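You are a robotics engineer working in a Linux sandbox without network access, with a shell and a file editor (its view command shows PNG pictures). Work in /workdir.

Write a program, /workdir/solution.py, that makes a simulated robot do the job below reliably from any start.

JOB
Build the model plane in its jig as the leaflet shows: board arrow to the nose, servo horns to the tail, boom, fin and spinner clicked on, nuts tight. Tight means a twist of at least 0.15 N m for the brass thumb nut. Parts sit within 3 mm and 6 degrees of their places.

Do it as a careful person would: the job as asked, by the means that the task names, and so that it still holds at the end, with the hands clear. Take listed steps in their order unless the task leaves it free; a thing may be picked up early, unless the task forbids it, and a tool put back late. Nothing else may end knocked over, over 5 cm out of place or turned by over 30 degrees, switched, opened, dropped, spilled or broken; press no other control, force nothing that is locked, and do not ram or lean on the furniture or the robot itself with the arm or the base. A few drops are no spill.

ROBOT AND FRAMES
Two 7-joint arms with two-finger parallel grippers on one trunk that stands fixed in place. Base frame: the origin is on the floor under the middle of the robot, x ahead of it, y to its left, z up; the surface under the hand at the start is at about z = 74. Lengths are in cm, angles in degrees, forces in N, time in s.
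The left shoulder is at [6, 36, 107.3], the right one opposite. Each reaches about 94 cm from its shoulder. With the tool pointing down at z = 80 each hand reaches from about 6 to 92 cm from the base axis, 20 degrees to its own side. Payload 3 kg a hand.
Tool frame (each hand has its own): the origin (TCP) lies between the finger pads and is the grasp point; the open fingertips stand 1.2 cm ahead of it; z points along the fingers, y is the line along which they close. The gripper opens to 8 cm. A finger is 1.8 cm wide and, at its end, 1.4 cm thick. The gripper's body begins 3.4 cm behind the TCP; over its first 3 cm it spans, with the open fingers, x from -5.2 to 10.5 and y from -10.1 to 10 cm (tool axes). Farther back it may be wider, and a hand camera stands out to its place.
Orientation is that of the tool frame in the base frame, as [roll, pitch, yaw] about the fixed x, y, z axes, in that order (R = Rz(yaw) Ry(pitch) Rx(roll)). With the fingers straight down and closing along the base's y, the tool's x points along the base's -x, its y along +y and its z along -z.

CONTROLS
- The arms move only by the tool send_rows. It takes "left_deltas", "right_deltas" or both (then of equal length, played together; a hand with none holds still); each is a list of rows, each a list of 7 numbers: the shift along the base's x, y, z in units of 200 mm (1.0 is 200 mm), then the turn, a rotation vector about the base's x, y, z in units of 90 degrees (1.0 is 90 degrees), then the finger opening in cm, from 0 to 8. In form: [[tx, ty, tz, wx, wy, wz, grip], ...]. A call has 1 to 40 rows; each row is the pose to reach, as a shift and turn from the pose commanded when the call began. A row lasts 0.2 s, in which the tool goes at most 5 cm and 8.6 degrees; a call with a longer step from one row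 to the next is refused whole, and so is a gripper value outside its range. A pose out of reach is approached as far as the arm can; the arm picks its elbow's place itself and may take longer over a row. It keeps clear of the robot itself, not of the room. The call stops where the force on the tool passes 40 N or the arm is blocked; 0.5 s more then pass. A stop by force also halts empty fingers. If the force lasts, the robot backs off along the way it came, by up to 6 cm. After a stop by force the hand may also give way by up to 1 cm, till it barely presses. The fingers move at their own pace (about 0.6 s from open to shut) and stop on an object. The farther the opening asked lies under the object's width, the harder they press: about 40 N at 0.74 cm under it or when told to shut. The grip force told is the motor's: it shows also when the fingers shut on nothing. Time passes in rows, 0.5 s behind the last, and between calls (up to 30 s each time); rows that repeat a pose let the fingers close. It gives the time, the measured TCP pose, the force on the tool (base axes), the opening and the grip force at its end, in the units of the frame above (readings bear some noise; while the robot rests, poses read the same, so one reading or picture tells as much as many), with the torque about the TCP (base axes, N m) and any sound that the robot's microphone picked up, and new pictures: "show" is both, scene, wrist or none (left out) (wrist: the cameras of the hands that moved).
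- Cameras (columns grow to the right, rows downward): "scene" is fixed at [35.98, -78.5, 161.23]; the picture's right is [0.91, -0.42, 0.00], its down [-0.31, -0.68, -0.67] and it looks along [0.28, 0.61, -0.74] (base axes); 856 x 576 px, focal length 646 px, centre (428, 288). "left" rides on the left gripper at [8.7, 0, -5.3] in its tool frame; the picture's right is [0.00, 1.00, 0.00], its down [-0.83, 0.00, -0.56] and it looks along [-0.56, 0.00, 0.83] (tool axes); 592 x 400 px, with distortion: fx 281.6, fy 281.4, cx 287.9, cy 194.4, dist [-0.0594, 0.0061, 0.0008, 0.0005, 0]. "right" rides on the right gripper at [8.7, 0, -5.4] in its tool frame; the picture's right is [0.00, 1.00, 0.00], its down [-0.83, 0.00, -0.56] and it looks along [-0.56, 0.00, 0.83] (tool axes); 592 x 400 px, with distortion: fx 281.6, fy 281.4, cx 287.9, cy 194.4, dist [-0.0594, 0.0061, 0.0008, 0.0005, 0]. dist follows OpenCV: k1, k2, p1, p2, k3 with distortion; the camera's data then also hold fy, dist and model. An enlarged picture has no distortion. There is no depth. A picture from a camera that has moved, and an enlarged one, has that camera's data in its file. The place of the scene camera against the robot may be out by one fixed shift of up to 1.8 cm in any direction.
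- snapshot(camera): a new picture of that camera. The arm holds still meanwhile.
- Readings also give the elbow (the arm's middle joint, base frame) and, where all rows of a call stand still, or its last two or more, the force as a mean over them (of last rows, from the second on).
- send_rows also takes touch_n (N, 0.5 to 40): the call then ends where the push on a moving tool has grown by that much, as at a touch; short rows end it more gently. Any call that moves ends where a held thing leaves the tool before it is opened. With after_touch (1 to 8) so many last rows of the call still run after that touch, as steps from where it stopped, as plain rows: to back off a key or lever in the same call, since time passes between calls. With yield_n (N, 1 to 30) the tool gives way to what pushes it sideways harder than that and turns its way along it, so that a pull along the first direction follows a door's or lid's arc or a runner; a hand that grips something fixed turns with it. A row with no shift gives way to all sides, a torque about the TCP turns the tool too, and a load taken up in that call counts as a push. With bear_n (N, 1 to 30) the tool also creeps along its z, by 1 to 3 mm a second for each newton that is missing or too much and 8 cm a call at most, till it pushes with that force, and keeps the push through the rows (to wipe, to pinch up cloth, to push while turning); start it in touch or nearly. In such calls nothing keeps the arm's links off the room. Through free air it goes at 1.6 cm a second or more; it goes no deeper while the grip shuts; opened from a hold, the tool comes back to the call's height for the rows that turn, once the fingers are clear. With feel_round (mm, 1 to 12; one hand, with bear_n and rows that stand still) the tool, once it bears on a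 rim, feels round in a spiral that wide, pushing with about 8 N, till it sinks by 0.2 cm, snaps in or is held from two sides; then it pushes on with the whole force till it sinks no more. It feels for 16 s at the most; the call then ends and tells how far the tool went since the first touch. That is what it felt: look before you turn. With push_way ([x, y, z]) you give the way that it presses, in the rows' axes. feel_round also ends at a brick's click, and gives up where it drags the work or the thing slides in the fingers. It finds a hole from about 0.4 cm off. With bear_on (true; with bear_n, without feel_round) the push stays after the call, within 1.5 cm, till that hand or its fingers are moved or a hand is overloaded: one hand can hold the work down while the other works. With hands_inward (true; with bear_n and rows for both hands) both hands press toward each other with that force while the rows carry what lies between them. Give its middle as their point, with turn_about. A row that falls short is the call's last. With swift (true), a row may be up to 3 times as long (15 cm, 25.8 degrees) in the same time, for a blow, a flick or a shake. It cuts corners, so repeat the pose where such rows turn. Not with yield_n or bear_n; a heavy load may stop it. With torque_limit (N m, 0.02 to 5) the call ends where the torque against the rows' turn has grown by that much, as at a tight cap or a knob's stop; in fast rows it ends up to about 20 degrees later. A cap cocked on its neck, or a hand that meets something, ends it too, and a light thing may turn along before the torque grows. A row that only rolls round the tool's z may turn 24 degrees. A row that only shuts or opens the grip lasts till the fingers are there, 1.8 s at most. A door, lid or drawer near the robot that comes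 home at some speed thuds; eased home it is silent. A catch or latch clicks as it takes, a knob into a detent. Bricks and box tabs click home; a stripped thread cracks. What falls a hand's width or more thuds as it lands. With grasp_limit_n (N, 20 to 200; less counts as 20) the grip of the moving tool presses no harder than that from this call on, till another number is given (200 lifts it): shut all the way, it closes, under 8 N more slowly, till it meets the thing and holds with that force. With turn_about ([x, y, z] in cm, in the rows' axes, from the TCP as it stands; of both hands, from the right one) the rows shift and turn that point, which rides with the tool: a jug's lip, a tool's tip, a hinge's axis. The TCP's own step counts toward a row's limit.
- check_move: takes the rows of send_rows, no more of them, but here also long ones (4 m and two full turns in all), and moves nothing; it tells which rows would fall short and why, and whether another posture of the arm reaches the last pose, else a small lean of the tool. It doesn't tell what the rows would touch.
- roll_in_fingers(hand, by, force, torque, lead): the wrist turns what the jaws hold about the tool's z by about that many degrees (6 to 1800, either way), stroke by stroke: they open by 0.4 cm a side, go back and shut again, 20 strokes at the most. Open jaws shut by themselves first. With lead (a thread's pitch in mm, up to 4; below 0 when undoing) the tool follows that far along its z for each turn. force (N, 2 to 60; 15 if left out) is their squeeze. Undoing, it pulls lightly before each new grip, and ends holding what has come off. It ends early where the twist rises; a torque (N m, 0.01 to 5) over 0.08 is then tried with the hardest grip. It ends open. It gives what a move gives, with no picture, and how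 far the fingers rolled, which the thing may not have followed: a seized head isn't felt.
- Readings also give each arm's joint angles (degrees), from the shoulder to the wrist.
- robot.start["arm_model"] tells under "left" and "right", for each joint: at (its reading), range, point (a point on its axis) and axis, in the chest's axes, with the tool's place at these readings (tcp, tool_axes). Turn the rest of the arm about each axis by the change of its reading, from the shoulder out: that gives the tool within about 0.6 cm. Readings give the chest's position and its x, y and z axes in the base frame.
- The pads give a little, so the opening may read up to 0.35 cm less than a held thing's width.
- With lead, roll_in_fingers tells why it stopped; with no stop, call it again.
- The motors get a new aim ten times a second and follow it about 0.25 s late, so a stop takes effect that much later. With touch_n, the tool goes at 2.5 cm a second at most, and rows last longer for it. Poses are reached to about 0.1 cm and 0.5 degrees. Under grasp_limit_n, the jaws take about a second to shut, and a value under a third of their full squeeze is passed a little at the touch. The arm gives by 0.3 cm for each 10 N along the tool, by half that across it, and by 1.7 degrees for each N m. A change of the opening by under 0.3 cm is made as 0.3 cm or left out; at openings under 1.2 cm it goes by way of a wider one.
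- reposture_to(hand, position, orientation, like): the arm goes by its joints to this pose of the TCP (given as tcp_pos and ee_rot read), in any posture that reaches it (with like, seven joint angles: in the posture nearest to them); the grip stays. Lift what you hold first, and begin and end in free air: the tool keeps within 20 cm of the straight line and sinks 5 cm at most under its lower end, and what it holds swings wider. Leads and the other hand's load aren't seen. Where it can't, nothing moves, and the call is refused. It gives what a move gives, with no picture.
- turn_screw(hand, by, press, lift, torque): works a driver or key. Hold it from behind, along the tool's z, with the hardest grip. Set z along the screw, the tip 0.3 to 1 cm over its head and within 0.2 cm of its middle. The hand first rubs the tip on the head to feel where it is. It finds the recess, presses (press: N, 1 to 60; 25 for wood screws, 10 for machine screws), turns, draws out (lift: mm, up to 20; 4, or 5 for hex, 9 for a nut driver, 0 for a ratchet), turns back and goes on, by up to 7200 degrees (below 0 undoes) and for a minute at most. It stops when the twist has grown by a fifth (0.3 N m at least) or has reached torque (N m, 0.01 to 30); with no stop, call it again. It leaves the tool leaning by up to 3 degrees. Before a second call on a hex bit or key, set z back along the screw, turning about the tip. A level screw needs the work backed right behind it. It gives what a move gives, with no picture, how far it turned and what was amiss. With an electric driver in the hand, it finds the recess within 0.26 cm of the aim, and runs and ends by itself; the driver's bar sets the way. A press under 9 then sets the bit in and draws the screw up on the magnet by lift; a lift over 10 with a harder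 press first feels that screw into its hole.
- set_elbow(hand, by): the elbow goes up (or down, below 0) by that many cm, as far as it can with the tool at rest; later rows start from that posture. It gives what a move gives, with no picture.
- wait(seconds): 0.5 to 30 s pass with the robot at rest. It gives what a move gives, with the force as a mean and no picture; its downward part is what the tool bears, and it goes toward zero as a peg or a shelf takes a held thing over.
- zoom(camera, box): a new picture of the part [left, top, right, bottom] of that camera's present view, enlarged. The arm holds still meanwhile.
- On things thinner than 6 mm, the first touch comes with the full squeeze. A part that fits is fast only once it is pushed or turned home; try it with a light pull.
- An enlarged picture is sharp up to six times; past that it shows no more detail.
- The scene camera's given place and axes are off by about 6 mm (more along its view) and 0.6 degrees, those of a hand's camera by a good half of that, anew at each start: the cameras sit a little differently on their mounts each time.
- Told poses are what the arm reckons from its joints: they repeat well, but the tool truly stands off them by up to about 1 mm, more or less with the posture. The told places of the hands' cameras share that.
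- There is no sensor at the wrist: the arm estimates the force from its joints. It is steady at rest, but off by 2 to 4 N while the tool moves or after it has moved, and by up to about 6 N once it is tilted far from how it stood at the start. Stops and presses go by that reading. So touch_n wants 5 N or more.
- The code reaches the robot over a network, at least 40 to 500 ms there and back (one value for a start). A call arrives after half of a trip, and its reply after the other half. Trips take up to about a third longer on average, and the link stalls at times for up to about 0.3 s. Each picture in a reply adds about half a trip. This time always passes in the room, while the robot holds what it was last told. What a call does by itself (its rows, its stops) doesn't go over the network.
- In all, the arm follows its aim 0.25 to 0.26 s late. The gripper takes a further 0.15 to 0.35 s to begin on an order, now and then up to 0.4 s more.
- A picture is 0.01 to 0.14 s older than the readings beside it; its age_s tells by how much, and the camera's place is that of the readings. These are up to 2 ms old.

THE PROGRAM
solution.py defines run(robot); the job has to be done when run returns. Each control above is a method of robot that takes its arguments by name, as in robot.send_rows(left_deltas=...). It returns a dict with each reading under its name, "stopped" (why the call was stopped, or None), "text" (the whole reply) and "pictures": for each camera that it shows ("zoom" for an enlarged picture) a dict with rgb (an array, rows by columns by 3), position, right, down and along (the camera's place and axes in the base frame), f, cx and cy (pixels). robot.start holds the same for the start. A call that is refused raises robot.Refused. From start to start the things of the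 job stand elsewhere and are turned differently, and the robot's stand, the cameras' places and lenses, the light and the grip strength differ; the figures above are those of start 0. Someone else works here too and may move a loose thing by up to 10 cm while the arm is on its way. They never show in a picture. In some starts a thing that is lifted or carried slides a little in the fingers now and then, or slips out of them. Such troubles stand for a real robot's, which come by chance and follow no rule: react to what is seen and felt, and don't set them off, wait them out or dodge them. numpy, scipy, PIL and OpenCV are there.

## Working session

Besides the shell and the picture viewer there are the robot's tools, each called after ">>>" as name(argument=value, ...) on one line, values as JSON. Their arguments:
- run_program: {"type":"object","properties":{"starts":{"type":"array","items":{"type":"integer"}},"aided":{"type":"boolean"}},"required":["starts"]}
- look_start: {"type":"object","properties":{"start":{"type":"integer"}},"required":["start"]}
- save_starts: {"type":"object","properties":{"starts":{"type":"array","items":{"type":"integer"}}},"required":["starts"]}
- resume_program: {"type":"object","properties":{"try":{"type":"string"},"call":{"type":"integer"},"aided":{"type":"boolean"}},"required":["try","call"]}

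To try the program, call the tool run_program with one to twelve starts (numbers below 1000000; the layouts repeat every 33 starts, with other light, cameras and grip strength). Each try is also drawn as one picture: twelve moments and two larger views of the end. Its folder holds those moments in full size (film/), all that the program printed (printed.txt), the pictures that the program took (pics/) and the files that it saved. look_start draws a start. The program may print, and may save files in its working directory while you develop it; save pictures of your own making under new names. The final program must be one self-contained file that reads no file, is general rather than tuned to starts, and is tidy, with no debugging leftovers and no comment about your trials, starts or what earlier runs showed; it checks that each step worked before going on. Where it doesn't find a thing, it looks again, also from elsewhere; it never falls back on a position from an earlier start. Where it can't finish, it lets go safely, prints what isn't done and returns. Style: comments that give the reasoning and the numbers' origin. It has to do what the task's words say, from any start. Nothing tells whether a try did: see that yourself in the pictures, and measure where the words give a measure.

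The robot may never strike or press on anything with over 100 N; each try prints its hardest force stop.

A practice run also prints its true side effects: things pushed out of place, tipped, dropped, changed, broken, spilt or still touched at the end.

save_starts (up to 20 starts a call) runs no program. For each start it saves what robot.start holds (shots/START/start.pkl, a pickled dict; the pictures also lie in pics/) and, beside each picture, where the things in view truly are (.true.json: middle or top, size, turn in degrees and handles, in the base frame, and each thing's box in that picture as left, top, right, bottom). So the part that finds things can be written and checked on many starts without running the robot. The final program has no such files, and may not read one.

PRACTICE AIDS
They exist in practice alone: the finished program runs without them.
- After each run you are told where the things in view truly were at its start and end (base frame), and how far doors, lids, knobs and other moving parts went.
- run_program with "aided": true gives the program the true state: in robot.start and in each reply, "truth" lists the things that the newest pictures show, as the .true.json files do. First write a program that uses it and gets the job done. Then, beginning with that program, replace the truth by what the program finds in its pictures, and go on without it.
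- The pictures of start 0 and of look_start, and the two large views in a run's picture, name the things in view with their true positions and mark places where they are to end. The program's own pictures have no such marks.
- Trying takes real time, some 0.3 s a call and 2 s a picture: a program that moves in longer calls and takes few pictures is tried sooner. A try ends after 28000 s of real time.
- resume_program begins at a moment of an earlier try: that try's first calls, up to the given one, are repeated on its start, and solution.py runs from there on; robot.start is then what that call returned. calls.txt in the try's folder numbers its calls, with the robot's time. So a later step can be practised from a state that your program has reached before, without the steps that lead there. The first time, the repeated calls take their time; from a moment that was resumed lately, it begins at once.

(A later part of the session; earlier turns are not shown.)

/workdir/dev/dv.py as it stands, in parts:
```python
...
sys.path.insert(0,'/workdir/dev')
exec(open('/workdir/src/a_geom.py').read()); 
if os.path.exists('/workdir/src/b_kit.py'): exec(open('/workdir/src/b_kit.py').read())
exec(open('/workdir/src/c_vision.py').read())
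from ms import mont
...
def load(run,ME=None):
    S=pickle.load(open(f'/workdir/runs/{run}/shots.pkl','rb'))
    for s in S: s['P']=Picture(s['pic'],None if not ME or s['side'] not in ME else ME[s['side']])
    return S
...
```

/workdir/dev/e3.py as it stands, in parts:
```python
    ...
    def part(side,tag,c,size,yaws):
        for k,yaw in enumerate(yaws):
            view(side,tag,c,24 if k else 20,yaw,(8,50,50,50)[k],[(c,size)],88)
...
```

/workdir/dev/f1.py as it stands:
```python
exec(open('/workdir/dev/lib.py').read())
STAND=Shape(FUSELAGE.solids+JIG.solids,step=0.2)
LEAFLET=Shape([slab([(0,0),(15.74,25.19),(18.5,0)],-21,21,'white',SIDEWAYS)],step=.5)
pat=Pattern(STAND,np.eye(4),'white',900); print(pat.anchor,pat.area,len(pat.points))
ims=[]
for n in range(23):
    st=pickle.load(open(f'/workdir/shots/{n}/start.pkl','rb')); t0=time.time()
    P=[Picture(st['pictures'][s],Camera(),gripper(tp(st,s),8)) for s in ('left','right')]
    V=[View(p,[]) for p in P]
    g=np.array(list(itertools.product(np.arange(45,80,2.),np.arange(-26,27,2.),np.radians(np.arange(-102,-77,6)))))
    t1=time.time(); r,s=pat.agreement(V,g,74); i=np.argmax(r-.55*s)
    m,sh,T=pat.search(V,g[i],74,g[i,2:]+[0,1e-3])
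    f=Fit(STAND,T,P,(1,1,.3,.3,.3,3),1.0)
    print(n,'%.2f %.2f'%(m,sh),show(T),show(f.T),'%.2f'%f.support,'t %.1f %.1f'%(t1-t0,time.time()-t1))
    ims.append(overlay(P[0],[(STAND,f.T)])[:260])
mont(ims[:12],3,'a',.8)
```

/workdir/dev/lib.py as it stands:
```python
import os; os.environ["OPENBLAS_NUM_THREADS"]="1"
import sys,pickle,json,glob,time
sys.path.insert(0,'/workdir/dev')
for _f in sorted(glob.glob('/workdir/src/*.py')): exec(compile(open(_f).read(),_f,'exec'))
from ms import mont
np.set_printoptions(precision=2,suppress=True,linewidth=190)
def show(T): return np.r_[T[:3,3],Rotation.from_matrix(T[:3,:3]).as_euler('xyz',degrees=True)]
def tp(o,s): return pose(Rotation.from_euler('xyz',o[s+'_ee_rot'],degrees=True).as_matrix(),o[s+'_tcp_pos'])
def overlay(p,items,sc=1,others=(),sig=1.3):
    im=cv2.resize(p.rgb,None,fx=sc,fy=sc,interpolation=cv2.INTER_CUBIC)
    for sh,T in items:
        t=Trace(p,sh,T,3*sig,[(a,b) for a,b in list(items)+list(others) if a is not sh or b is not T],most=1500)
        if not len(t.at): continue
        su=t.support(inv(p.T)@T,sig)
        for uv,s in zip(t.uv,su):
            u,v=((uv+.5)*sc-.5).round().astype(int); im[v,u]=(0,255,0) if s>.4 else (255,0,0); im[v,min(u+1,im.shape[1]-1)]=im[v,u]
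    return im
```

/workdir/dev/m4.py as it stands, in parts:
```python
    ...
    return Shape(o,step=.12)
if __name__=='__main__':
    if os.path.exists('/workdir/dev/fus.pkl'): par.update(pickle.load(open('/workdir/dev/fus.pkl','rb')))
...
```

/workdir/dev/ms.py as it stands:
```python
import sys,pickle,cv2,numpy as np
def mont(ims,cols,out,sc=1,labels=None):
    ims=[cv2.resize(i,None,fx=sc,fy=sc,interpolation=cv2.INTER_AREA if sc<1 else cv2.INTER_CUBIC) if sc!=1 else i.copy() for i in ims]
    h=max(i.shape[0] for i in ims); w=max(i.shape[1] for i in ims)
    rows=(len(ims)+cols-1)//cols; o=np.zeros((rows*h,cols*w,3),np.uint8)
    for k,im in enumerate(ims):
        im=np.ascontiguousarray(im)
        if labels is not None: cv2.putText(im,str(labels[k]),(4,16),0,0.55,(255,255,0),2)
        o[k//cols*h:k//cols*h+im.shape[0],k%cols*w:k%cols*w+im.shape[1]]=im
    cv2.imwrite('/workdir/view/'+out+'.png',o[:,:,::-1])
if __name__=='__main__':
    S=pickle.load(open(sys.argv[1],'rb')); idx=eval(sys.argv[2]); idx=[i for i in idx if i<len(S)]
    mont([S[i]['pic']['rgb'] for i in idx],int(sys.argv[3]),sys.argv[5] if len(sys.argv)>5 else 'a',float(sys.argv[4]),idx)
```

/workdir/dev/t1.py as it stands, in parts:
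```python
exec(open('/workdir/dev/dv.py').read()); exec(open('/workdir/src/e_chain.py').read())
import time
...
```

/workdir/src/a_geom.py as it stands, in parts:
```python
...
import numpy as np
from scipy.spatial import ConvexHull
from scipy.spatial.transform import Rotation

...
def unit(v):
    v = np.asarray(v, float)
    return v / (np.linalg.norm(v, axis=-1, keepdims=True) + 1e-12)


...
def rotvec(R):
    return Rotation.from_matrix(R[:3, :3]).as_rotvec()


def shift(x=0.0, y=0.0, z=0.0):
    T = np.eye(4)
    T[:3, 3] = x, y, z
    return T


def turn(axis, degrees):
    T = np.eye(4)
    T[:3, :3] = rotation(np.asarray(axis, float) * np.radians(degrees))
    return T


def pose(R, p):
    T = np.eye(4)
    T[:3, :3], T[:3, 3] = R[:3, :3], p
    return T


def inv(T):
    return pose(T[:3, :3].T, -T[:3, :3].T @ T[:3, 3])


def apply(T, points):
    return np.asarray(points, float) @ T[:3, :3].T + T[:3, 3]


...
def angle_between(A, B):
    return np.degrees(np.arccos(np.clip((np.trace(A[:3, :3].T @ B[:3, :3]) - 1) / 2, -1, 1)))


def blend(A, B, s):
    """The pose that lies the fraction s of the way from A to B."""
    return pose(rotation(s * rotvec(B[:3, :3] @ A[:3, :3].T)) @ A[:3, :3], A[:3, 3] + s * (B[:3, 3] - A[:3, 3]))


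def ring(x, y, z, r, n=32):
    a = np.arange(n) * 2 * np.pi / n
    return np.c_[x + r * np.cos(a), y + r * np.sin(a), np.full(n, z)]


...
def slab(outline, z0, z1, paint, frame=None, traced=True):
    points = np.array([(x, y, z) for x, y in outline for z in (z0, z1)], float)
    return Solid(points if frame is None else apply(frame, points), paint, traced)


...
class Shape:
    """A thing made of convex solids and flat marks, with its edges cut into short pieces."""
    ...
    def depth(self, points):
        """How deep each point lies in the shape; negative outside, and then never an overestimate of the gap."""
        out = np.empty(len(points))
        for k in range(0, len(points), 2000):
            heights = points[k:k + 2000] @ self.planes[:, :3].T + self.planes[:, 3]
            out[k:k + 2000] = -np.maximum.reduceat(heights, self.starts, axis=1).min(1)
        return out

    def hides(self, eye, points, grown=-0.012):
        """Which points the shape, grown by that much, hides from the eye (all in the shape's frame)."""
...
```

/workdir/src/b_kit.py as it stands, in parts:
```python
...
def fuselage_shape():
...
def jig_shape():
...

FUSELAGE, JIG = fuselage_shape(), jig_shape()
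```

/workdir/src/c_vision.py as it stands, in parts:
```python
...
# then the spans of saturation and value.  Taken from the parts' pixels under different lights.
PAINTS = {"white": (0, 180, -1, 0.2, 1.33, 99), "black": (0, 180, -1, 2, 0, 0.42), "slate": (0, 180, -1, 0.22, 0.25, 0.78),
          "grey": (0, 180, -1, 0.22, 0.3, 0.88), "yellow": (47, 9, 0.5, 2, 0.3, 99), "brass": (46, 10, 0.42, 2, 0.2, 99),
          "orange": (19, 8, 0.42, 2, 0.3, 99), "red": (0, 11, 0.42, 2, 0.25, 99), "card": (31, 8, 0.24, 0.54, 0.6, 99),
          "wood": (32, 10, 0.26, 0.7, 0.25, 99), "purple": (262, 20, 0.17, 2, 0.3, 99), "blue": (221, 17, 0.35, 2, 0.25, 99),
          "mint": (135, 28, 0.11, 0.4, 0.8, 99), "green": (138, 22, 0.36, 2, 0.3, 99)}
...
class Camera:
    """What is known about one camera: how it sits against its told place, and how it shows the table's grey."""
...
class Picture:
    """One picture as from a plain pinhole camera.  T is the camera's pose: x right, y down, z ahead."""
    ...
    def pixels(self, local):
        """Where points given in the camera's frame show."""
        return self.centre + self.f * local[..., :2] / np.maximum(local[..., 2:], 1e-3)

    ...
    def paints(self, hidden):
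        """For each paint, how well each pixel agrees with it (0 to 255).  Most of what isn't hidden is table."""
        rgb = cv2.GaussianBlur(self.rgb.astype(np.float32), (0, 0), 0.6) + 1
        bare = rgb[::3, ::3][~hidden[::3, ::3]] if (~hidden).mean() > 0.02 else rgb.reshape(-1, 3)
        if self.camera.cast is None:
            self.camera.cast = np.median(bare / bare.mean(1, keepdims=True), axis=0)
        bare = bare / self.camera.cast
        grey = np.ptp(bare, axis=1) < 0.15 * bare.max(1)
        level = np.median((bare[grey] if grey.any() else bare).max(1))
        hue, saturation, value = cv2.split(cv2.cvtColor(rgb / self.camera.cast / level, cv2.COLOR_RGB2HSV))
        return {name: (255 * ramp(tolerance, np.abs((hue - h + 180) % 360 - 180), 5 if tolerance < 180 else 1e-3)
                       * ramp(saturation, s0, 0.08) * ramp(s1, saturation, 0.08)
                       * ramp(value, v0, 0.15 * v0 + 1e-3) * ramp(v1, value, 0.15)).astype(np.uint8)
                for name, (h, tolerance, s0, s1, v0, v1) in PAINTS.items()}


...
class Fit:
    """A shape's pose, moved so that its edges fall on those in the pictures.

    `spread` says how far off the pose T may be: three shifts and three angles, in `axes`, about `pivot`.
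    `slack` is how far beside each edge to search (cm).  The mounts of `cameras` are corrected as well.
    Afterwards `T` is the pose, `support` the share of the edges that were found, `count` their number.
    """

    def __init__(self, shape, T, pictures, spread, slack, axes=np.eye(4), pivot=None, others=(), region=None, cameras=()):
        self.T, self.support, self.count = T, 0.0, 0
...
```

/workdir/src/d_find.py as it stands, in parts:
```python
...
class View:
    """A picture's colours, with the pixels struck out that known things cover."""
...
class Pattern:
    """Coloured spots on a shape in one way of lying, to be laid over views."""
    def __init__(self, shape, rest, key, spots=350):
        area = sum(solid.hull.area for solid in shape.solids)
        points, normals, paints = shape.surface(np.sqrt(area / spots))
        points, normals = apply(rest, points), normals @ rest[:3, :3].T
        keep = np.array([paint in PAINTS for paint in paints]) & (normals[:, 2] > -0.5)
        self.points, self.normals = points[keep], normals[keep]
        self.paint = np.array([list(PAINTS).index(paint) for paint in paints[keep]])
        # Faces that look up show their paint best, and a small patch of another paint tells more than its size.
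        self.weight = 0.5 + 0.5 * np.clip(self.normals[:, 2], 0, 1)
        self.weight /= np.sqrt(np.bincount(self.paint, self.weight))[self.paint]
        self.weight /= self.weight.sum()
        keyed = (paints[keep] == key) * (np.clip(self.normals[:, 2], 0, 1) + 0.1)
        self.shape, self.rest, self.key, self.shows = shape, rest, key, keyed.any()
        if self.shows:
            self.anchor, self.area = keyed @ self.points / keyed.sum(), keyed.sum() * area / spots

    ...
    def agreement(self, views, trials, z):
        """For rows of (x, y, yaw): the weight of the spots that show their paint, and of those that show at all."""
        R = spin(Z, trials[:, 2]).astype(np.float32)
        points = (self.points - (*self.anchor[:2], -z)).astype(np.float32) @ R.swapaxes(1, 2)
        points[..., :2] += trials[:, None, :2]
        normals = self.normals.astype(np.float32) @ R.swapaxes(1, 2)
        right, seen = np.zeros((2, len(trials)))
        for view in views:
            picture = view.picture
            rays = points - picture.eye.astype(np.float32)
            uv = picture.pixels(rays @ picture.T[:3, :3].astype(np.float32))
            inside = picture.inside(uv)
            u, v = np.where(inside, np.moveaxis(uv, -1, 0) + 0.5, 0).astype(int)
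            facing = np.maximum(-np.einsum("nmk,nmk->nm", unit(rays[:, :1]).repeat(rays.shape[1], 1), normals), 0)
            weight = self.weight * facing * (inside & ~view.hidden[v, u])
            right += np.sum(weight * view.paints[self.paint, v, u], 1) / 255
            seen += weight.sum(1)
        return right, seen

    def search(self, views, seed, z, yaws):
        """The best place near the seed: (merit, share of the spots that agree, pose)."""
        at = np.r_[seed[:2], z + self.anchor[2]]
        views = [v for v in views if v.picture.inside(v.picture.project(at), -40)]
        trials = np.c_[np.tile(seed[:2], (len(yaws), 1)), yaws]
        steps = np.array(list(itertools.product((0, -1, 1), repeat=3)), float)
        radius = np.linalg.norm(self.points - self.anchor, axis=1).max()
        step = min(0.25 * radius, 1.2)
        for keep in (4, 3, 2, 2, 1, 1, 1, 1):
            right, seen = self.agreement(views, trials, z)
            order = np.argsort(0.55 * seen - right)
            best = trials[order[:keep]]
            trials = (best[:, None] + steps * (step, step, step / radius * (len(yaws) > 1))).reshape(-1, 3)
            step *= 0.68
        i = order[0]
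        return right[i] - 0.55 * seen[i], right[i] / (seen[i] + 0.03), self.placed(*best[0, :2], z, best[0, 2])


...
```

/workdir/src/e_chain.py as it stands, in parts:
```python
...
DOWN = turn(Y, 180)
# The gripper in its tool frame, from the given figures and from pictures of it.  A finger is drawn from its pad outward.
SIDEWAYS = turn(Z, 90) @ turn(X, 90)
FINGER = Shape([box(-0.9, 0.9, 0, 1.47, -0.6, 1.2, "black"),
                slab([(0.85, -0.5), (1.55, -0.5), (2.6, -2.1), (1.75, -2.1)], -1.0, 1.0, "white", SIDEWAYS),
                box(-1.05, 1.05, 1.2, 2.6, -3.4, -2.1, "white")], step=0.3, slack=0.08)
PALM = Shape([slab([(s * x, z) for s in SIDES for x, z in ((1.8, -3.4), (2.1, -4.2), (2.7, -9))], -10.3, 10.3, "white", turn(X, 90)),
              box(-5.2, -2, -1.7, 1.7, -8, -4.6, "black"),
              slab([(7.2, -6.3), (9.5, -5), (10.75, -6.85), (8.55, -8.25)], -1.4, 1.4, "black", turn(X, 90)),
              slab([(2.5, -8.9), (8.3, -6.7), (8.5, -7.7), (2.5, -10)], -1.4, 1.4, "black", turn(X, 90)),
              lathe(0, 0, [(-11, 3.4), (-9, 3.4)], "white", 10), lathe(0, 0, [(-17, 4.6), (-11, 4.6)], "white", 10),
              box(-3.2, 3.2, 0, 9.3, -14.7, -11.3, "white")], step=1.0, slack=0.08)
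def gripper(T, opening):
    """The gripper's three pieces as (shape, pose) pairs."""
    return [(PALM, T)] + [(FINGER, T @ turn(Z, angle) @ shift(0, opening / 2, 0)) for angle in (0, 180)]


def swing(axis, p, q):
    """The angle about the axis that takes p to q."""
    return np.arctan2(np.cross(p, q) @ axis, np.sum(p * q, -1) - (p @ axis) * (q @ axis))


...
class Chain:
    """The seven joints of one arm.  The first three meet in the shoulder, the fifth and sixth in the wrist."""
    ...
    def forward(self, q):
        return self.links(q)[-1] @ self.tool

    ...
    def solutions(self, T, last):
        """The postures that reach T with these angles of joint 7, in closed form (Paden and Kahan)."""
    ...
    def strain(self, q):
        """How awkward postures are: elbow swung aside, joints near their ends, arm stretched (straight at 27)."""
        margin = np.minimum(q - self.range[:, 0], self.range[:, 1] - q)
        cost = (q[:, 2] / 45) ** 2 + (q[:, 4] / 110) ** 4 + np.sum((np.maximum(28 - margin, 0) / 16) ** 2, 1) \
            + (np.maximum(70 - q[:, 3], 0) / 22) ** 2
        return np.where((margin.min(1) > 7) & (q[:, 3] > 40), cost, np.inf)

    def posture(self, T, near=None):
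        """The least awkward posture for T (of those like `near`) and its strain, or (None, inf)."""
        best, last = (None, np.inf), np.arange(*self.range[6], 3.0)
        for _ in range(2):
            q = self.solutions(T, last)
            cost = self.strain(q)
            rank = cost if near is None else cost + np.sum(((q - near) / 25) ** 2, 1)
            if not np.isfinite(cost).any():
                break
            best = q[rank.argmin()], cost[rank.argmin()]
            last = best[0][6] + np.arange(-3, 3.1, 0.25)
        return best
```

```bash
cd /workdir; cat > dev/f2.py <<'E'
exec(open('/workdir/dev/lib.py').read())
COL={'white':(255,255,255),'black':(0,0,0),'slate':(0,140,140),'brass':(255,255,0),'orange':(255,128,0),'red':(255,0,0),'wood':(150,100,40),'purple':(200,0,255),'blue':(0,60,255),'mint':(150,255,200),'green':(0,200,0)}
def classes(v):
    o=np.full(v.hidden.shape+(3,),110.,np.float32)
    for k in ['slate','black','white','wood','brass','orange','red','purple','blue','mint','green']:
        a=v.paints[list(PAINTS).index(k)][...,None]/255; o=o*(1-a)+a*np.array(COL[k])
    o[v.hidden]=o[v.hidden]*.3+(90,0,90)
    return o.astype(np.uint8)
if __name__=='__main__':
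  ims=[]
  for n,s in ((1,'left'),(6,'right'),(9,'left')):
    st=pickle.load(open(f'/workdir/shots/{n}/start.pkl','rb'))
    p=Picture(st['pictures'][s],Camera(),gripper(tp(st,s),8)); ims+=[p.rgb,classes(View(p,[]))]
  mont(ims,2,'a',1)
E
python dev/f2.py
```

```text
(no output)
```

View /workdir/view/a.png

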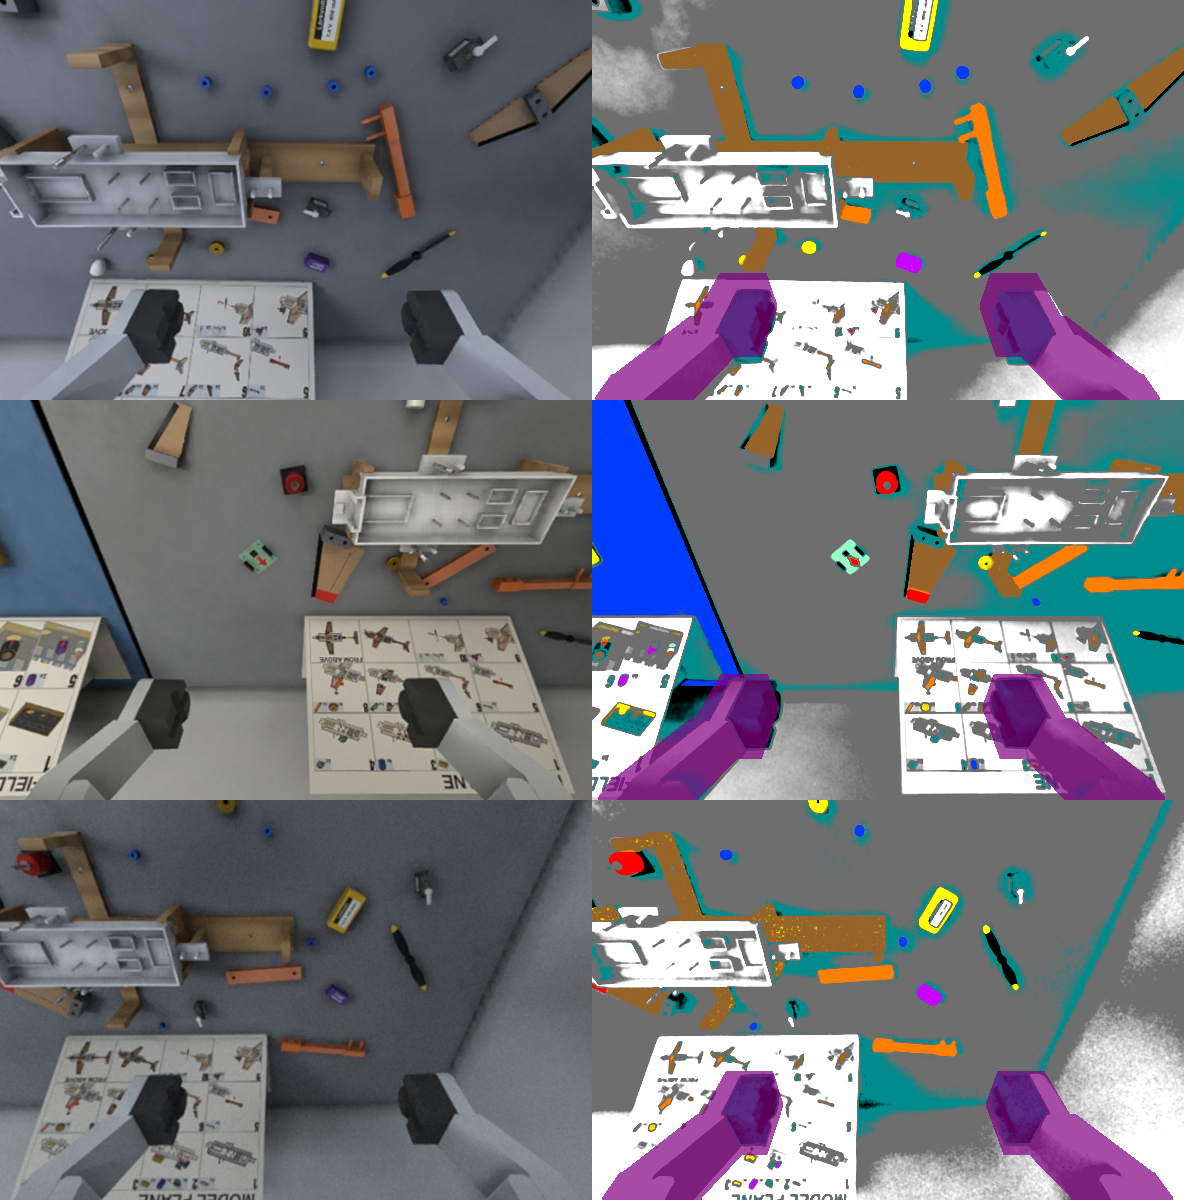

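```bash
cd /workdir; python - <<'E'
s=open('src/c_vision.py').read()
a=s.index('        bare = rgb[::3, ::3]'); b=s.index('        return {name: (255')
s=s[:a]+'''        few, bare = rgb[::6, ::6], ~hidden[::6, ::6] | hidden.all()
        if self.camera.cast is None:
            self.camera.cast = np.median(few[bare] / few[bare].mean(1, keepdims=True), axis=0)
        few = few / self.camera.cast
        bare &= np.ptp(few, axis=2) < 0.2 * few.max(2)
        # The table's brightness varies with shadows: take the median over a third of a radian round each pixel.
        level = np.where(bare, few.max(2), np.median(few.max(2)[bare]) if bare.any() else 128)
        if self.f < 700:
            level = cv2.medianBlur(np.clip(level, 1, 255).astype(np.uint8), int(self.f / 36) * 2 + 1)
            level = cv2.resize(level.astype(np.float32), (self.width, self.height))[..., None]
        else:
            level = np.float32(np.median(level))
        hue, saturation, value = cv2.split(cv2.cvtColor(rgb / self.camera.cast / level, cv2.COLOR_RGB2HSV))
'''+s[b:]
s=s.replace('"white": (0, 180, -1, 0.2, 1.33, 99)','"white": (0, 180, -1, 0.2, 1.27, 99)')
open('src/c_vision.py','w').write(s)
s=open('src/d_find.py').read()
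s=s.replace('''        points, normals = apply(rest, points), normals @ rest[:3, :3].T
        keep = np.array([paint in PAINTS for paint in paints]) & (normals[:, 2] > -0.5)
''','''        sky = apply(inv(rest), [*ring(0, 0, 40, 28, 6), (0, 0, 50)])
        open_sky = np.mean([~shape.hides(eye, points + 0.02 * normals) for eye in sky], 0)
        points, normals = apply(rest, points), normals @ rest[:3, :3].T
        keep = np.array([paint in PAINTS for paint in paints]) & (open_sky > 0.2)
''')
s=s.replace('''        # Faces that look up show their paint best, and a small patch of another paint tells more than its size.
        self.weight = 0.5 + 0.5 * np.clip(self.normals[:, 2], 0, 1)
''','''        # Open faces show their paint best, and a small patch of another paint tells more than its size.
        self.weight = open_sky[keep] ** 2
''')
s=s.replace("keyed = (paints[keep] == key) * (np.clip(self.normals[:, 2], 0, 1) + 0.1)","keyed = (paints[keep] == key) * (np.clip(self.normals[:, 2], 0, 1) + 0.1) * open_sky[keep]")
s=s.replace('''-np.einsum("nmk,nmk->nm", unit(rays[:, :1]).repeat(rays.shape[1], 1), normals)''','''-(normals @ unit(rays.mean(1))[..., None])[..., 0]''')
s=s.replace("0.55 * seen","0.5 * seen")
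open('src/d_find.py','w').write(s)
E
sed -i 's/r-.55\*s/r-.35*s/' dev/f1.py; python dev/f1.py
```

```text
[ 0.66 -0.21  7.25] 273.90088887316506 455
0 -0.04 0.39 [ 62.22  -9.13  74.     0.     0.   -90.58] [ 62.15  -8.98  73.97  -0.14  -0.38 -89.99] 0.64 t 0.1 0.3
1 -0.01 0.47 [ 61.97   1.49  74.     0.     0.   -89.84] [ 62.05   1.58  74.     0.02   0.08 -89.84] 0.65 t 0.1 0.2
2 -0.03 0.45 [ 61.6   -3.34  74.     0.     0.   -90.47] [ 61.78  -2.96  74.11   0.4    0.31 -90.03] 0.50 t 0.1 0.3
3 0.04 0.53 [ 67.09  -3.59  74.     0.     0.   -89.95] [ 67.59  -3.38  73.56  -0.01  -0.13 -90.31] 0.62 t 0.1 0.3
4 -0.04 0.44 [ 62.01   1.56  74.     0.     0.   -89.61] [ 62.09   1.4   73.78   0.2    0.02 -90.06] 0.55 t 0.1 0.3
5 0.04 0.53 [ 67.2   -3.91  74.     0.     0.   -89.2 ] [ 67.24  -3.95  74.05  -0.05  -0.22 -89.87] 0.53 t 0.1 0.3
6 0.00 0.00 [ 47.28  26.64  74.     0.     0.   -96.  ] [ 47.75  26.74  74.1    0.18  -0.01 -96.05] 0.21 t 0.1 0.3
7 -0.02 0.46 [ 61.8    1.18  74.     0.     0.   -90.25] [ 62.     1.64  74.11  -0.03  -0.04 -89.89] 0.73 t 0.1 0.3
8 -0.04 0.44 [ 61.89   1.43  74.     0.     0.   -89.77] [ 61.98   1.55  74.23   0.05   0.11 -90.23] 0.67 t 0.1 0.3
9 0.10 0.59 [ 67.37  -8.37  74.     0.     0.   -89.03] [ 67.04  -8.27  74.35  -0.01   0.01 -89.68] 0.62 t 0.1 0.3
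10 -0.04 0.44 [ 61.64   0.93  74.     0.     0.   -89.47] [ 62.25   1.04  73.83   0.23   0.09 -90.37] 0.64 t 0.1 0.3
11 0.00 0.48 [ 62.01  -8.45  74.     0.     0.   -89.  ] [ 62.29  -8.33  73.7    0.16   0.23 -90.54] 0.56 t 0.1 0.3
12 -0.01 0.47 [ 61.94  11.47  74.     0.     0.   -90.16] [ 62.2   11.68  73.76   0.13   0.12 -90.08] 0.56 t 0.1 0.3
13 -0.04 0.44 [ 66.77   1.69  74.     0.     0.   -89.62] [ 66.53   1.69  73.55   0.21   0.07 -90.07] 0.50 t 0.1 0.3
14 0.00 0.00 [ 49.28 -25.36  74.     0.     0.   -96.  ] [  49.96  -25.46   73.73    0.01    0.13 -100.72] 0.30 t 0.1 0.3
15 0.00 0.49 [ 62.41 -13.77  74.     0.     0.   -89.62] [ 62.38 -13.7   74.27   0.25   0.03 -90.25] 0.61 t 0.1 0.3
16 0.00 0.00 [ 45.28  14.64  74.     0.     0.   -96.  ] [ 45.26  14.21  74.03   0.21   0.03 -96.16] 0.15 t 0.1 0.3
17 0.00 0.49 [ 66.96  -3.39  74.     0.     0.   -90.53] [ 67.07  -3.47  74.26  -0.07   0.06 -90.35] 0.63 t 0.1 0.3
18 -0.06 0.41 [ 61.4   -8.52  74.     0.     0.   -90.95] [ 61.82  -8.21  73.66   0.05   0.42 -90.21] 0.57 t 0.1 0.3
19 -0.00 0.48 [ 61.95 -13.66  74.     0.     0.   -90.85] [ 62.03 -13.43  74.18  -0.07  -0.05 -90.18] 0.61 t 0.1 0.3
20 0.02 0.50 [ 61.52  -3.59  74.     0.     0.   -89.69] [ 61.22  -3.64  74.34   0.06  -0.13 -89.7 ] 0.69 t 0.1 0.3
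21 -0.07 0.41 [ 67.04  -3.34  74.     0.     0.   -90.64] [ 67.3   -3.53  74.35   0.01   0.03 -89.81] 0.51 t 0.1 0.3
22 0.00 0.48 [ 67.2   -3.57  74.     0.     0.   -89.14] [ 67.27  -3.35  73.99   0.27   0.02 -90.09] 0.68 t 0.1 0.3
```

```bash
cd /workdir; python - <<'E'
s=open('src/e_chain.py').read()
s=s.replace('''        margin = np.minimum(q - self.range[:, 0], self.range[:, 1] - q)
''','''        # The elbow's bend follows from the distance alone, so it may come closer to its end than the others.
        margin = np.minimum(q - self.range[:, 0], self.range[:, 1] - q + (0, 0, 0, 4, 0, 0, 0))
''')
open('src/e_chain.py','w').write(s)
s=open('src/b_kit.py').read()
s=s.replace('''FUSELAGE, JIG = fuselage_shape(), jig_shape()''','''FUSELAGE, JIG = fuselage_shape(), jig_shape()
SIDEWAYS = turn(Z, 90) @ turn(X, 90)
# The leaflet is an A3 sheet that leans back by 32 degrees on a stand; its origin is the middle of its foot.
LEAFLET = Shape([slab([(0, 0), (15.74, 25.19), (18.5, 0)], -21, 21, "white", SIDEWAYS)], step=0.3)
# What may stand on the next bench, which begins 55 cm ahead of the tray's middle.
NEXT_BENCH = Shape([box(58, 80, -40, 45, 0, 7, "blue"), box(58, 80, 15, 45, 7, 28, "blue")], step=1.0)''')
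open('src/b_kit.py','w').write(s)
s=open('src/e_chain.py').read()
s=s.replace('SIDEWAYS = turn(Z, 90) @ turn(X, 90)\n','')
open('src/e_chain.py','w').write(s)
s=open('src/a_geom.py').read()
s=s.replace("from scipy.spatial import ConvexHull\n","from scipy.spatial import ConvexHull, cKDTree\n")
open('src/a_geom.py','w').write(s)
E
cat > src/f_arm.py <<'E'


# ----------------------------------------------------------------------------------------------
# Keeping clear of things, and moving an arm.
# ----------------------------------------------------------------------------------------------

class Trouble(Exception):
    """A step went wrong; the message says what was seen or felt."""


class Obstacles:
    """Things to keep clear of, as (shape, pose) pairs, in a room whose table and walls go with the plane's frame."""

    FAR = 2.5
    # The wall behind the tail stands 65 cm or more from the tray's middle, the one behind the leaflet 45 cm.
    WALLS = np.array([(1, 0, 0, 64.5), (0, -1, 0, 44)], float)

    def __init__(self, plane, things):
        self.plane = plane
        self.points = np.vstack([apply(T, shape.cloud) for shape, T in things]).astype(np.float32)
        self.walls = self.WALLS @ inv(plane)

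    @cached_property
    def tree(self):
        return cKDTree(self.points)

    def _room(self, points, radii=0):
        walls = (points @ self.walls[:, :3].T + self.walls[:, 3]).min(1)
        return (np.minimum(walls, points[:, 2] - self.plane[2, 3]) - radii).min()

    def _local(self, T, low, high):
        local = (self.points - T[:3, 3].astype(np.float32)) @ T[:3, :3].astype(np.float32)
        for k in range(3):
            local = local[(local[:, k] > low[k] - self.FAR) & (local[:, k] < high[k] + self.FAR)]
        return local

    def gap(self, shape, T):
        """The gap between a shape and the things, up to FAR."""
        local = self._local(T, shape.middle - shape.size / 2, shape.middle + shape.size / 2)
        return -shape.depth(local).max(initial=-self.FAR)

    def hand_gaps(self, T, opening):
        """The gaps of the fingers to things, and of the gripper's body to things, table and walls."""
        local = self._local(T, (-5.2, -10.3, -17), (10.75, 10.3, 1.2))
        near = local[(np.abs(local[:, 0]) < 1 + self.FAR) & (local[:, 2] > -3.4 - self.FAR)]
        near[:, 1] = np.abs(near[:, 1]) - opening / 2
        fingers = -FINGER.depth(near[near[:, 1] < 2.6 + self.FAR]).max(initial=-self.FAR)
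        body = -PALM.depth(local[local[:, 2] < -3.4 + self.FAR]).max(initial=-self.FAR)
        return fingers, min(body, self._room(apply(T, PALM.points)))

    def arm_gap(self, balls, other):
        """The gap of an arm's balls to the room and the things; to the other arm's balls 4 cm more are kept."""
        centres, radii = balls
        apart = np.linalg.norm(centres[:, None] - other[0], axis=2) - radii[:, None] - other[1] - 4
        things = self.tree.query(centres[2:], distance_upper_bound=12)[0] - radii[2:]
        return min(apart.min(), things.min(), self._room(centres[2:], radii[2:]))


class Arm:
    """One arm with its gripper and camera.  `aim` is the pose last commanded, `tool` the one last read."""

    def __init__(self, robot, side):
        self.robot, self.side = robot, side
        self.chain, self.camera = Chain(robot.start, side), Camera()
        self.read(robot.start)
        self.aim, self.opening = self.tool, 8.0
        lens = robot.start["pictures"][side]
        self.lens = Picture(lens, self.camera)
        self.mount = inv(self.tool) @ self.lens.told
        # It waits high up by its own shoulder, where the other arm never needs to go.
        self.parking = shift(36, 34 if side == "left" else -40, 112) @ DOWN

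    def read(self, reply):
        value = {key[len(self.side) + 1:]: reply[key] for key in reply if key.startswith(self.side + "_")}
        self.tool = pose(Rotation.from_euler("xyz", value["ee_rot"], degrees=True).as_matrix(), value["tcp_pos"])
        self.q, self.gap = np.array(value["joint angles"], float), value["finger_gap"]
        self.force = np.array(value.get("mean force", value["contact_force"]), float)
        self.reply = reply

    def call(self, control, **arguments):
        self.read(getattr(self.robot, control)(**arguments))
        return self.reply

    @property
    def balls(self):
        """Balls round the arm and its gripper, for the other arm to avoid."""
        centres, radii = self.chain.balls(self.q)
        return np.vstack([centres, apply(self.tool, [(2, 0, -6)])]), np.r_[radii, 11]

    def rows(self, poses, opening=None, **options):
        """Goes through the poses; returns why it was stopped, if it was."""
        self.opening = self.opening if opening is None else float(np.clip(opening, 0, 8))
        deltas = [[*((T - self.aim)[:3, 3] / 20), *(rotvec(T @ inv(self.aim)) / (np.pi / 2)), self.opening] for T in poses]
        reply = self.call("send_rows", **{self.side + "_deltas": np.array(deltas).tolist()}, **options)
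        self.aim = self.tool if reply["stopped"] else poses[-1]
        return reply["stopped"]

    def line(self, T, step=3.0, start=None):
        """Poses from the aim to T, at most `step` cm and twice as many degrees apart."""
        start = self.aim if start is None else start
        count = int(np.clip(np.ceil(max(np.linalg.norm((T - start)[:3, 3]), angle_between(T, start) / 2) / step), 1, 30))
        return [blend(start, T, (k + 1) / count) for k in range(count)]

    def swing_to(self, q, T, depth=0):
        """Goes by its joints to the posture q of the pose T, in two halves where the robot refuses the whole."""
        try:
            reply = self.call("reposture_to", hand=self.side, position=T[:3, 3].tolist(), like=q.tolist(),
                              orientation=Rotation.from_matrix(T[:3, :3]).as_euler("xyz", degrees=True).tolist())
        except self.robot.Refused as refusal:
            if depth > 1:
                raise Trouble(f"the {self.side} arm can't go there: {refusal}")
            half = (self.q + q) / 2
            self.swing_to(half, self.chain.forward(half), depth + 1)
            return self.swing_to(q, T, depth + 1)
        self.aim = self.tool if reply["stopped"] else T
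        if reply["stopped"]:
            raise Trouble(reply["stopped"])

    def camera_pose(self, T):
        return T @ self.mount @ self.camera.error

    def picture(self, points=None, least=99):
        """A picture: the whole view, or enlarged round these points (a box of `least` pixels is the sharpest)."""
        if points is None:
            data = self.call("snapshot", camera=self.side)["pictures"][self.side]
        else:
            size = np.array([self.lens.width, self.lens.height])
            uv = np.clip(self.lens.pixels(apply(inv(self.camera_pose(self.tool)), points)), 0, size)
            span = size * np.clip(((np.ptp(uv, axis=0) + 12) / size).max(), least / size[0], 1)
            corner = np.clip((uv.min(0) + uv.max(0) - span) / 2, 0, size - span)
            box = np.r_[np.floor(corner), np.minimum(np.ceil(corner + span), size)].astype(int).tolist()
            data = self.call("zoom", camera=self.side, box=box)["pictures"]["zoom"]
        return Picture(data, self.camera, gripper(self.tool, self.gap))
E
cat > src/h_job.py <<'E'


# ----------------------------------------------------------------------------------------------
# The bench: what stands where, and free moves between those things.
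# ----------------------------------------------------------------------------------------------

STAND = Shape(FUSELAGE.solids + JIG.solids, step=0.2)


def looking(arm, eye, at, up):
    """The tool pose that puts the arm's camera at `eye`, looking at a point, with the picture's top toward `up`."""
    along = unit(np.subtract(at, eye))
    right = unit(np.cross(along, up))
    return pose(np.c_[right, np.cross(along, right), along], eye) @ inv(arm.mount @ arm.camera.error)


class Bench:
    def __init__(self, robot):
        self.robot = robot
        self.arms = [Arm(robot, side) for side in ("left", "right")]
        self.plane, self.leaflet, self.parts = None, None, []

    def things(self, *but):
        fixed = [(FUSELAGE, self.plane), (JIG, self.plane), (NEXT_BENCH, self.plane), (LEAFLET, self.leaflet)]
        return fixed + [(part.shape, part.T) for part in self.parts if part not in but and part.T is not None]

    def obstacles(self, *but):
        return Obstacles(self.plane, self.things(*but))

    def other(self, arm):
        return self.arms[arm is self.arms[0]]

    def route(self, arm, T, q, obstacles, load=None):
        """Postures and poses that lead to T with room all the way, as low over the table as that allows."""
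        def room(q):
            here = arm.chain.forward(q)
            gaps = [*obstacles.hand_gaps(here, arm.gap), here[2, 3] - self.plane[2, 3] - 1.5,
                    obstacles.arm_gap(arm.chain.balls(q), self.other(arm).balls) + 1.5]
            if load is not None:
                gaps += [obstacles.gap(load.shape, here @ load.in_hand),
                         apply(here @ load.in_hand, load.shape.points)[:, 2].min() - self.plane[2, 3]]
            return min(gaps)

        def raised(T, q, z):
            high = shift(0, 0, max(z - T[2, 3], 0)) @ T
            return arm.chain.posture(high, q)[0], high

        ends = room(arm.q), room(q)
        for height in (0, 12, 16, 20, 25, 30, 36):
            z = self.plane[2, 3] + height
            way = [(arm.q, arm.tool)] + [raised(*end, z) for end in ((arm.tool, arm.q), (T, q)) if z > end[0][2, 3] + 1] + [(q, T)]
            if any(posture is None for posture, _ in way):
                continue
            path = np.vstack([np.linspace(a, b, int(np.abs(b - a)[:6].sum() / 3 + abs(b - a)[6] / 8) + 2)
                              for (a, _), (b, _) in zip(way, way[1:])])
            # The robot's path between two postures is known to about a cm; at the ends it is exact.
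            for k, posture in enumerate(path):
                if room(posture) < min(2.0, ends[0] - 0.2 + 0.15 * k, ends[1] - 0.2 + 0.15 * (len(path) - 1 - k)):
                    break
            else:
                return way[1:]
        raise Trouble(f"no free way for the {arm.side} arm")

    def travel(self, arm, T, q=None, load=None):
        q = arm.chain.posture(T)[0] if q is None else q
        if q is None:
            raise Trouble(f"out of the {arm.side} arm's reach")
        for posture, place in self.route(arm, T, q, self.obstacles(load), load):
            arm.swing_to(posture, place)

    def park(self, arm):
        if np.linalg.norm((arm.tool - arm.parking)[:3, 3]) > 1:
            self.travel(arm, arm.parking)

    def find_jig(self, pictures):
        """The plane's frame, from the jig's wood and then from the edges of jig and fuselage."""
        views = [View(picture, []) for picture in pictures]
        wood = Pattern(Shape(JIG.solids + [box(-13, 13, -4.5, 4.5, 6.58, 9.13, "lid")]), np.eye(4), "wood", 700)
        # The task gives the table's height; the jig stands before the robot with the nose to its right.
        trials = np.array(list(itertools.product(range(40, 86, 2), range(-30, 41, 2), np.radians(range(-110, -69, 8)))))
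        right, seen = wood.agreement(views, trials, 74)
        best = trials[np.argmax(right - 0.4 * seen)]
        _, share, T = wood.search(views, best, 74, best[2] + np.radians([0, -4, 4]))
        fit = Fit(STAND, T, pictures, (1, 1, 0.5, 0.2, 0.2, 3), 1.2)
        return fit.T if share > 0.45 and fit.support > 0.42 else None

    def stations(self, arm):
        """Where the camera takes stock: over both sides of the jig, then close to the fuselage from three sides."""
        s = 1 if arm.side == "right" else -1
        outer, inner, mid = 37 * s - 3, 12 * s - 3, 3 * s
        return [((outer, -17, 40), (outer, -11, 0), -Y), ((inner, -17, 40), (inner, -11, 0), -Y),
                ((mid, -11, 27), (mid, 0, 8), -Y), ((mid + 11 * s, 0, 27), (mid, 0, 8), s * X),
                ((mid, 10, 27), (mid, 0, 8), Y), ((inner, 16, 36), (inner, 13, 0), Y), ((outer, 16, 36), (outer, 13, 0), Y)]

    def survey(self):
        pictures = []
        for arm in self.arms:
            self.park(self.other(arm))
            for eye, at, up in self.stations(arm):
                T = looking(arm, *apply(self.plane, [eye, at]), self.plane[:3, :3] @ up)
                # A station out of reach is drawn toward the shoulder.
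                for back in np.arange(0, 20, 2.5):
                    near = shift(*back * unit((arm.chain.shoulder - T[:3, 3]) * (1, 1, 0))) @ T
                    q, strain = arm.chain.posture(near)
                    if strain < 4:
                        self.travel(arm, near, q)
                        pictures.append(arm.picture())
                        break
        return pictures
E
cat > dev/f1.py <<'E'
exec(open('/workdir/dev/lib.py').read())
class Fake:
    class Refused(Exception): pass
    def __init__(s,st): s.start=st
for n in range(23):
    st=pickle.load(open(f'/workdir/shots/{n}/start.pkl','rb')); t0=time.time()
    b=Bench(Fake(st)); P=[Picture(st['pictures'][a.side],a.camera,gripper(a.tool,8)) for a in b.arms]
    F=b.find_jig(P); out=''
    if F is not None:
        b.plane=F
        for arm in b.arms:
            for eye,at,up in b.stations(arm):
                T = looking(arm, *apply(F, [eye, at]), F[:3, :3] @ up); out+=' %.1f'%arm.chain.posture(T)[1]
    print(n,None if F is None else show(F),'t %.1f'%(time.time()-t0),out)
E
python dev/f1.py
```

```text
0 [ 62.16  -8.97  73.94  -0.08  -0.28 -89.97] t 0.6  0.7 0.0 0.0 0.0 0.0 0.0 0.0 2.7 0.0 0.0 0.0 0.0 0.0 0.2
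1 [ 62.05   1.58  74.     0.01   0.03 -89.85] t 0.5  0.5 0.0 0.0 0.0 0.0 0.0 0.1 2.7 0.0 0.0 0.0 0.0 0.0 0.0
2 [ 61.75  -2.99  74.11   0.2    0.15 -90.11] t 0.5  0.0 0.0 0.0 0.0 0.0 0.0 0.0 0.0 0.0 0.0 0.0 0.0 0.0 0.0
3 [ 67.59  -3.37  73.55  -0.03  -0.09 -90.29] t 0.6  0.0 0.0 0.0 0.0 0.0 0.0 0.0 0.0 0.0 0.0 0.0 0.0 0.0 0.0
4 [ 62.07   1.4   73.8    0.11  -0.07 -90.07] t 0.6  2.8 0.0 0.0 0.0 0.0 0.0 0.1 0.0 0.0 0.0 0.0 0.0 0.0 0.0
5 [ 67.27  -2.65  73.84   0.01   0.05 -89.81] t 0.5  0.0 0.0 0.0 0.0 0.0 0.0 0.0 0.0 0.0 0.0 0.0 0.0 0.0 0.0
6 [ 62.09   1.62  73.87   0.04  -0.02 -89.91] t 0.5  2.8 0.0 0.0 0.0 0.0 0.0 0.1 2.8 0.0 0.0 0.0 0.0 0.0 0.0
7 [ 62.     1.65  74.12   0.01  -0.04 -89.89] t 0.5  0.7 0.0 0.0 0.0 0.0 0.0 0.1 0.3 0.0 0.0 0.0 0.0 0.0 0.0
8 [ 61.96   1.53  74.3    0.03   0.04 -90.24] t 0.5  2.7 0.0 0.0 0.0 0.0 0.0 0.1 0.0 0.0 0.0 0.0 0.0 0.0 0.0
9 [ 67.02  -8.29  74.37  -0.    -0.02 -89.7 ] t 0.5  0.0 0.0 0.0 0.0 0.0 0.0 0.0 0.0 0.0 0.0 0.0 0.0 0.0 0.1
10 [ 62.26   1.05  73.8    0.14   0.06 -90.36] t 0.5  0.0 0.0 0.0 0.0 0.0 0.0 0.1 0.1 0.0 0.0 0.0 0.0 0.0 0.0
11 [ 62.28  -8.34  73.71   0.08   0.16 -90.58] t 0.5  0.0 0.0 0.0 0.0 0.0 0.0 0.0 2.8 0.0 0.0 0.0 0.0 0.0 0.2
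12 [ 62.2   11.74  73.77   0.05  -0.02 -90.08] t 0.5  0.0 0.0 0.0 0.0 0.0 0.0 0.8 0.0 0.0 0.0 0.0 0.0 0.0 0.0
13 [ 66.55   1.69  73.55   0.12   0.05 -90.27] t 0.5  0.0 0.0 0.0 0.0 0.0 0.0 0.1 0.0 0.0 0.0 0.0 0.0 0.0 0.0
14 [ 62.21   1.42  73.98   0.04  -0.03 -90.16] t 0.5  0.0 0.0 0.0 0.0 0.0 0.0 0.1 0.1 0.0 0.0 0.0 0.0 0.0 0.0
15 [ 62.37 -13.69  74.25   0.16   0.07 -90.28] t 0.6  0.0 0.0 0.0 0.0 0.0 0.0 0.0 0.0 0.0 0.0 0.0 0.0 0.0 0.5
16 [ 62.01  -3.69  73.37   0.14  -0.09 -89.93] t 0.6  0.0 0.0 0.0 0.0 0.0 0.0 0.0 0.2 0.0 0.0 0.0 0.0 0.0 0.0
17 [ 67.07  -3.48  74.27  -0.03   0.03 -90.36] t 0.5  0.0 0.0 0.0 0.0 0.0 0.0 0.0 0.0 0.0 0.0 0.0 0.0 0.0 0.0
18 [ 61.81  -8.22  73.68   0.06   0.32 -90.28] t 0.4  0.0 0.0 0.0 0.0 0.0 0.0 0.0 0.1 0.0 0.0 0.0 0.0 0.0 0.2
19 [ 62.04 -13.42  74.19  -0.04  -0.04 -90.16] t 0.4  0.0 0.0 0.0 0.0 0.0 0.0 0.0 0.0 0.0 0.0 0.0 0.0 0.0 0.5
20 [ 61.22  -3.64  74.32   0.04  -0.06 -89.71] t 0.4  0.0 0.0 0.0 0.0 0.0 0.0 0.0 0.0 0.0 0.0 0.0 0.0 0.0 0.0
21 [ 66.76  -3.52  74.43   0.07   0.02 -90.53] t 0.6  0.0 0.0 0.0 0.0 0.0 0.0 0.0 0.0 0.0 0.0 0.0 0.0 0.0 0.0
22 [ 67.27  -3.34  73.97   0.18   0.03 -90.1 ] t 0.4  0.0 0.0 0.0 0.0 0.0 0.0 0.0 0.0 0.0 0.0 0.0 0.0 0.0 0.0
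```

```bash
cd /workdir; python - <<'E'
s=open('src/e_chain.py').read()
a=s.index('        best, last = (None, np.inf)')
s=s[:a]+'''        # Where the arm lies in one plane, its elbow swings far for a tiny turn of joint 7: look closely there.
        flat = -np.degrees(swing(self.axes[6], self.points[4] - self.points[6],
                                 apply(self.tool @ inv(T), self.shoulder) - self.points[6])) + self.at[6]
        close = np.r_[0, np.outer(SIDES, 0.02 * 1.35 ** np.arange(19)).ravel()]
        best, last = (None, np.inf), np.r_[np.arange(*self.range[6], 4.0), flat + close, flat + 180 + close]
        for _ in range(2):
            q = self.solutions(T, last)
            cost = self.strain(q)
            rank = cost if near is None else cost + np.sum(((q - near) / 25) ** 2, 1)
            if not np.isfinite(cost).any():
                break
            best = q[rank.argmin()], cost[rank.argmin()]
            last = best[0][6] + close
        return best
'''
open('src/e_chain.py','w').write(s)
s=open('src/h_job.py').read()
s=s.replace('''        fixed = [(FUSELAGE, self.plane), (JIG, self.plane), (NEXT_BENCH, self.plane), (LEAFLET, self.leaflet)]
        return fixed + [(part.shape, part.T) for part in self.parts if part not in but and part.T is not None]
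''','''        fixed = [(FUSELAGE, self.plane), (JIG, self.plane), (NEXT_BENCH, self.plane), (LEAFLET, self.leaflet)]
        return [(shape, T) for shape, T in fixed + [(p.shape, p.T) for p in self.parts if p not in but] if T is not None]
''')
open('src/h_job.py','w').write(s)
E
python dev/f1.py | cut -c55- | head -12
cat > dev/rec.py <<'E'


import pickle as _pk, time as _tm, traceback as _tb
np.set_printoptions(precision=2, suppress=True, linewidth=200)
def _pack(o):
    o = dict(o)
    if o.get("pictures"):
        o["pictures"] = {k: {**v, "rgb": cv2.imencode(".png", np.ascontiguousarray(v["rgb"]))[1].tobytes()} for k, v in o["pictures"].items()}
    return o
class Recorder:
    """dev only: keeps every call and reply"""
    def __init__(self, robot):
        self._r, self.start, self.Refused = robot, robot.start, robot.Refused
        self._f = open("log.pkl", "wb"); self.n = 0
        self.note("start", _pack(robot.start))
    def note(self, *a):
        _pk.dump(a, self._f); self._f.flush()
    def __getattr__(self, name):
        def call(**kw):
            try: o = getattr(self._r, name)(**kw)
            except self.Refused as e:
                self.note("refused", name, kw, str(e)); print("REFUSED", name, str(e)[:200]); raise
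            self.n += 1; self.t = o.get("t")
            self.note("call", name, kw, _pack(o))
            return o
        return call
E
cat > dev/build.py <<'E'
import sys,glob
s=''.join(open(f).read() for f in sorted(glob.glob('/workdir/src/*.py')))
if len(sys.argv)>1:
    s='import os; os.environ["OPENBLAS_NUM_THREADS"]="1"\n'+s+open('/workdir/dev/rec.py').read()+''.join(open('/workdir/dev/'+a).read() for a in sys.argv[1:])
compile(s,'solution.py','exec'); open('/workdir/solution.py','w').write(s); print(len(s.splitlines()),'lines')
E
cat > dev/s1.py <<'E'

def run(robot):
    robot = Recorder(robot); t0=_tm.time()
    b = Bench(robot)
    b.plane = b.find_jig([Picture(robot.start["pictures"][a.side], a.camera, gripper(a.tool, 8)) for a in b.arms])
    P = b.survey()
    print(len(P), "pictures", robot.n, "calls", robot.t, "s; real %.0f" % (_tm.time()-t0))
E
cat >> dev/lib.py <<'E'
def unpack(o):
    o=dict(o)
    if o.get('pictures'): o['pictures']={k:{**v,'rgb':cv2.imdecode(np.frombuffer(v['rgb'],np.uint8),1)} for k,v in o['pictures'].items()}
    return o
def rundir(r):
    return r if os.path.isdir(r) else sorted(glob.glob(f'/workdir/runs/{r}'))[-1]
def readlog(r):
    L=[]
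    with open(rundir(r)+'/log.pkl','rb') as f:
        while True:
            try: L.append(pickle.load(f))
            except EOFError: return L
class Fake:
    class Refused(Exception): pass
    def __init__(s,st): s.start=st
E
python dev/build.py s1.py
```

```text
.0 0.0 0.0 0.0 0.0 0.0 0.0 0.0 0.0 0.0 0.0 0.0 0.0 0.2
.0 0.0 0.0 0.0 0.0 0.0 0.1 0.0 0.0 0.0 0.0 0.0 0.0 0.0
.0 0.0 0.0 0.0 0.0 0.0 0.0 0.0 0.0 0.0 0.0 0.0 0.0 0.0
.0 0.0 0.0 0.0 0.0 0.0 0.0 0.0 0.0 0.0 0.0 0.0 0.0 0.0
.0 0.0 0.0 0.0 0.0 0.0 0.1 0.0 0.0 0.0 0.0 0.0 0.0 0.0
.0 0.0 0.0 0.0 0.0 0.0 0.0 0.0 0.0 0.0 0.0 0.0 0.0 0.0
.8 0.0 0.0 0.0 0.0 0.0 0.1 0.3 0.0 0.0 0.0 0.0 0.0 0.0
.0 0.0 0.0 0.0 0.0 0.0 0.1 0.0 0.0 0.0 0.0 0.0 0.0 0.0
.7 0.0 0.0 0.0 0.0 0.0 0.1 0.0 0.0 0.0 0.0 0.0 0.0 0.0
.0 0.0 0.0 0.0 0.0 0.0 0.0 0.0 0.0 0.0 0.0 0.0 0.0 0.1
0.0 0.0 0.0 0.0 0.0 0.0 0.1 0.0 0.0 0.0 0.0 0.0 0.0 0.0
0.0 0.0 0.0 0.0 0.0 0.0 0.0 0.0 0.0 0.0 0.0 0.0 0.0 0.2
1139 lines
```

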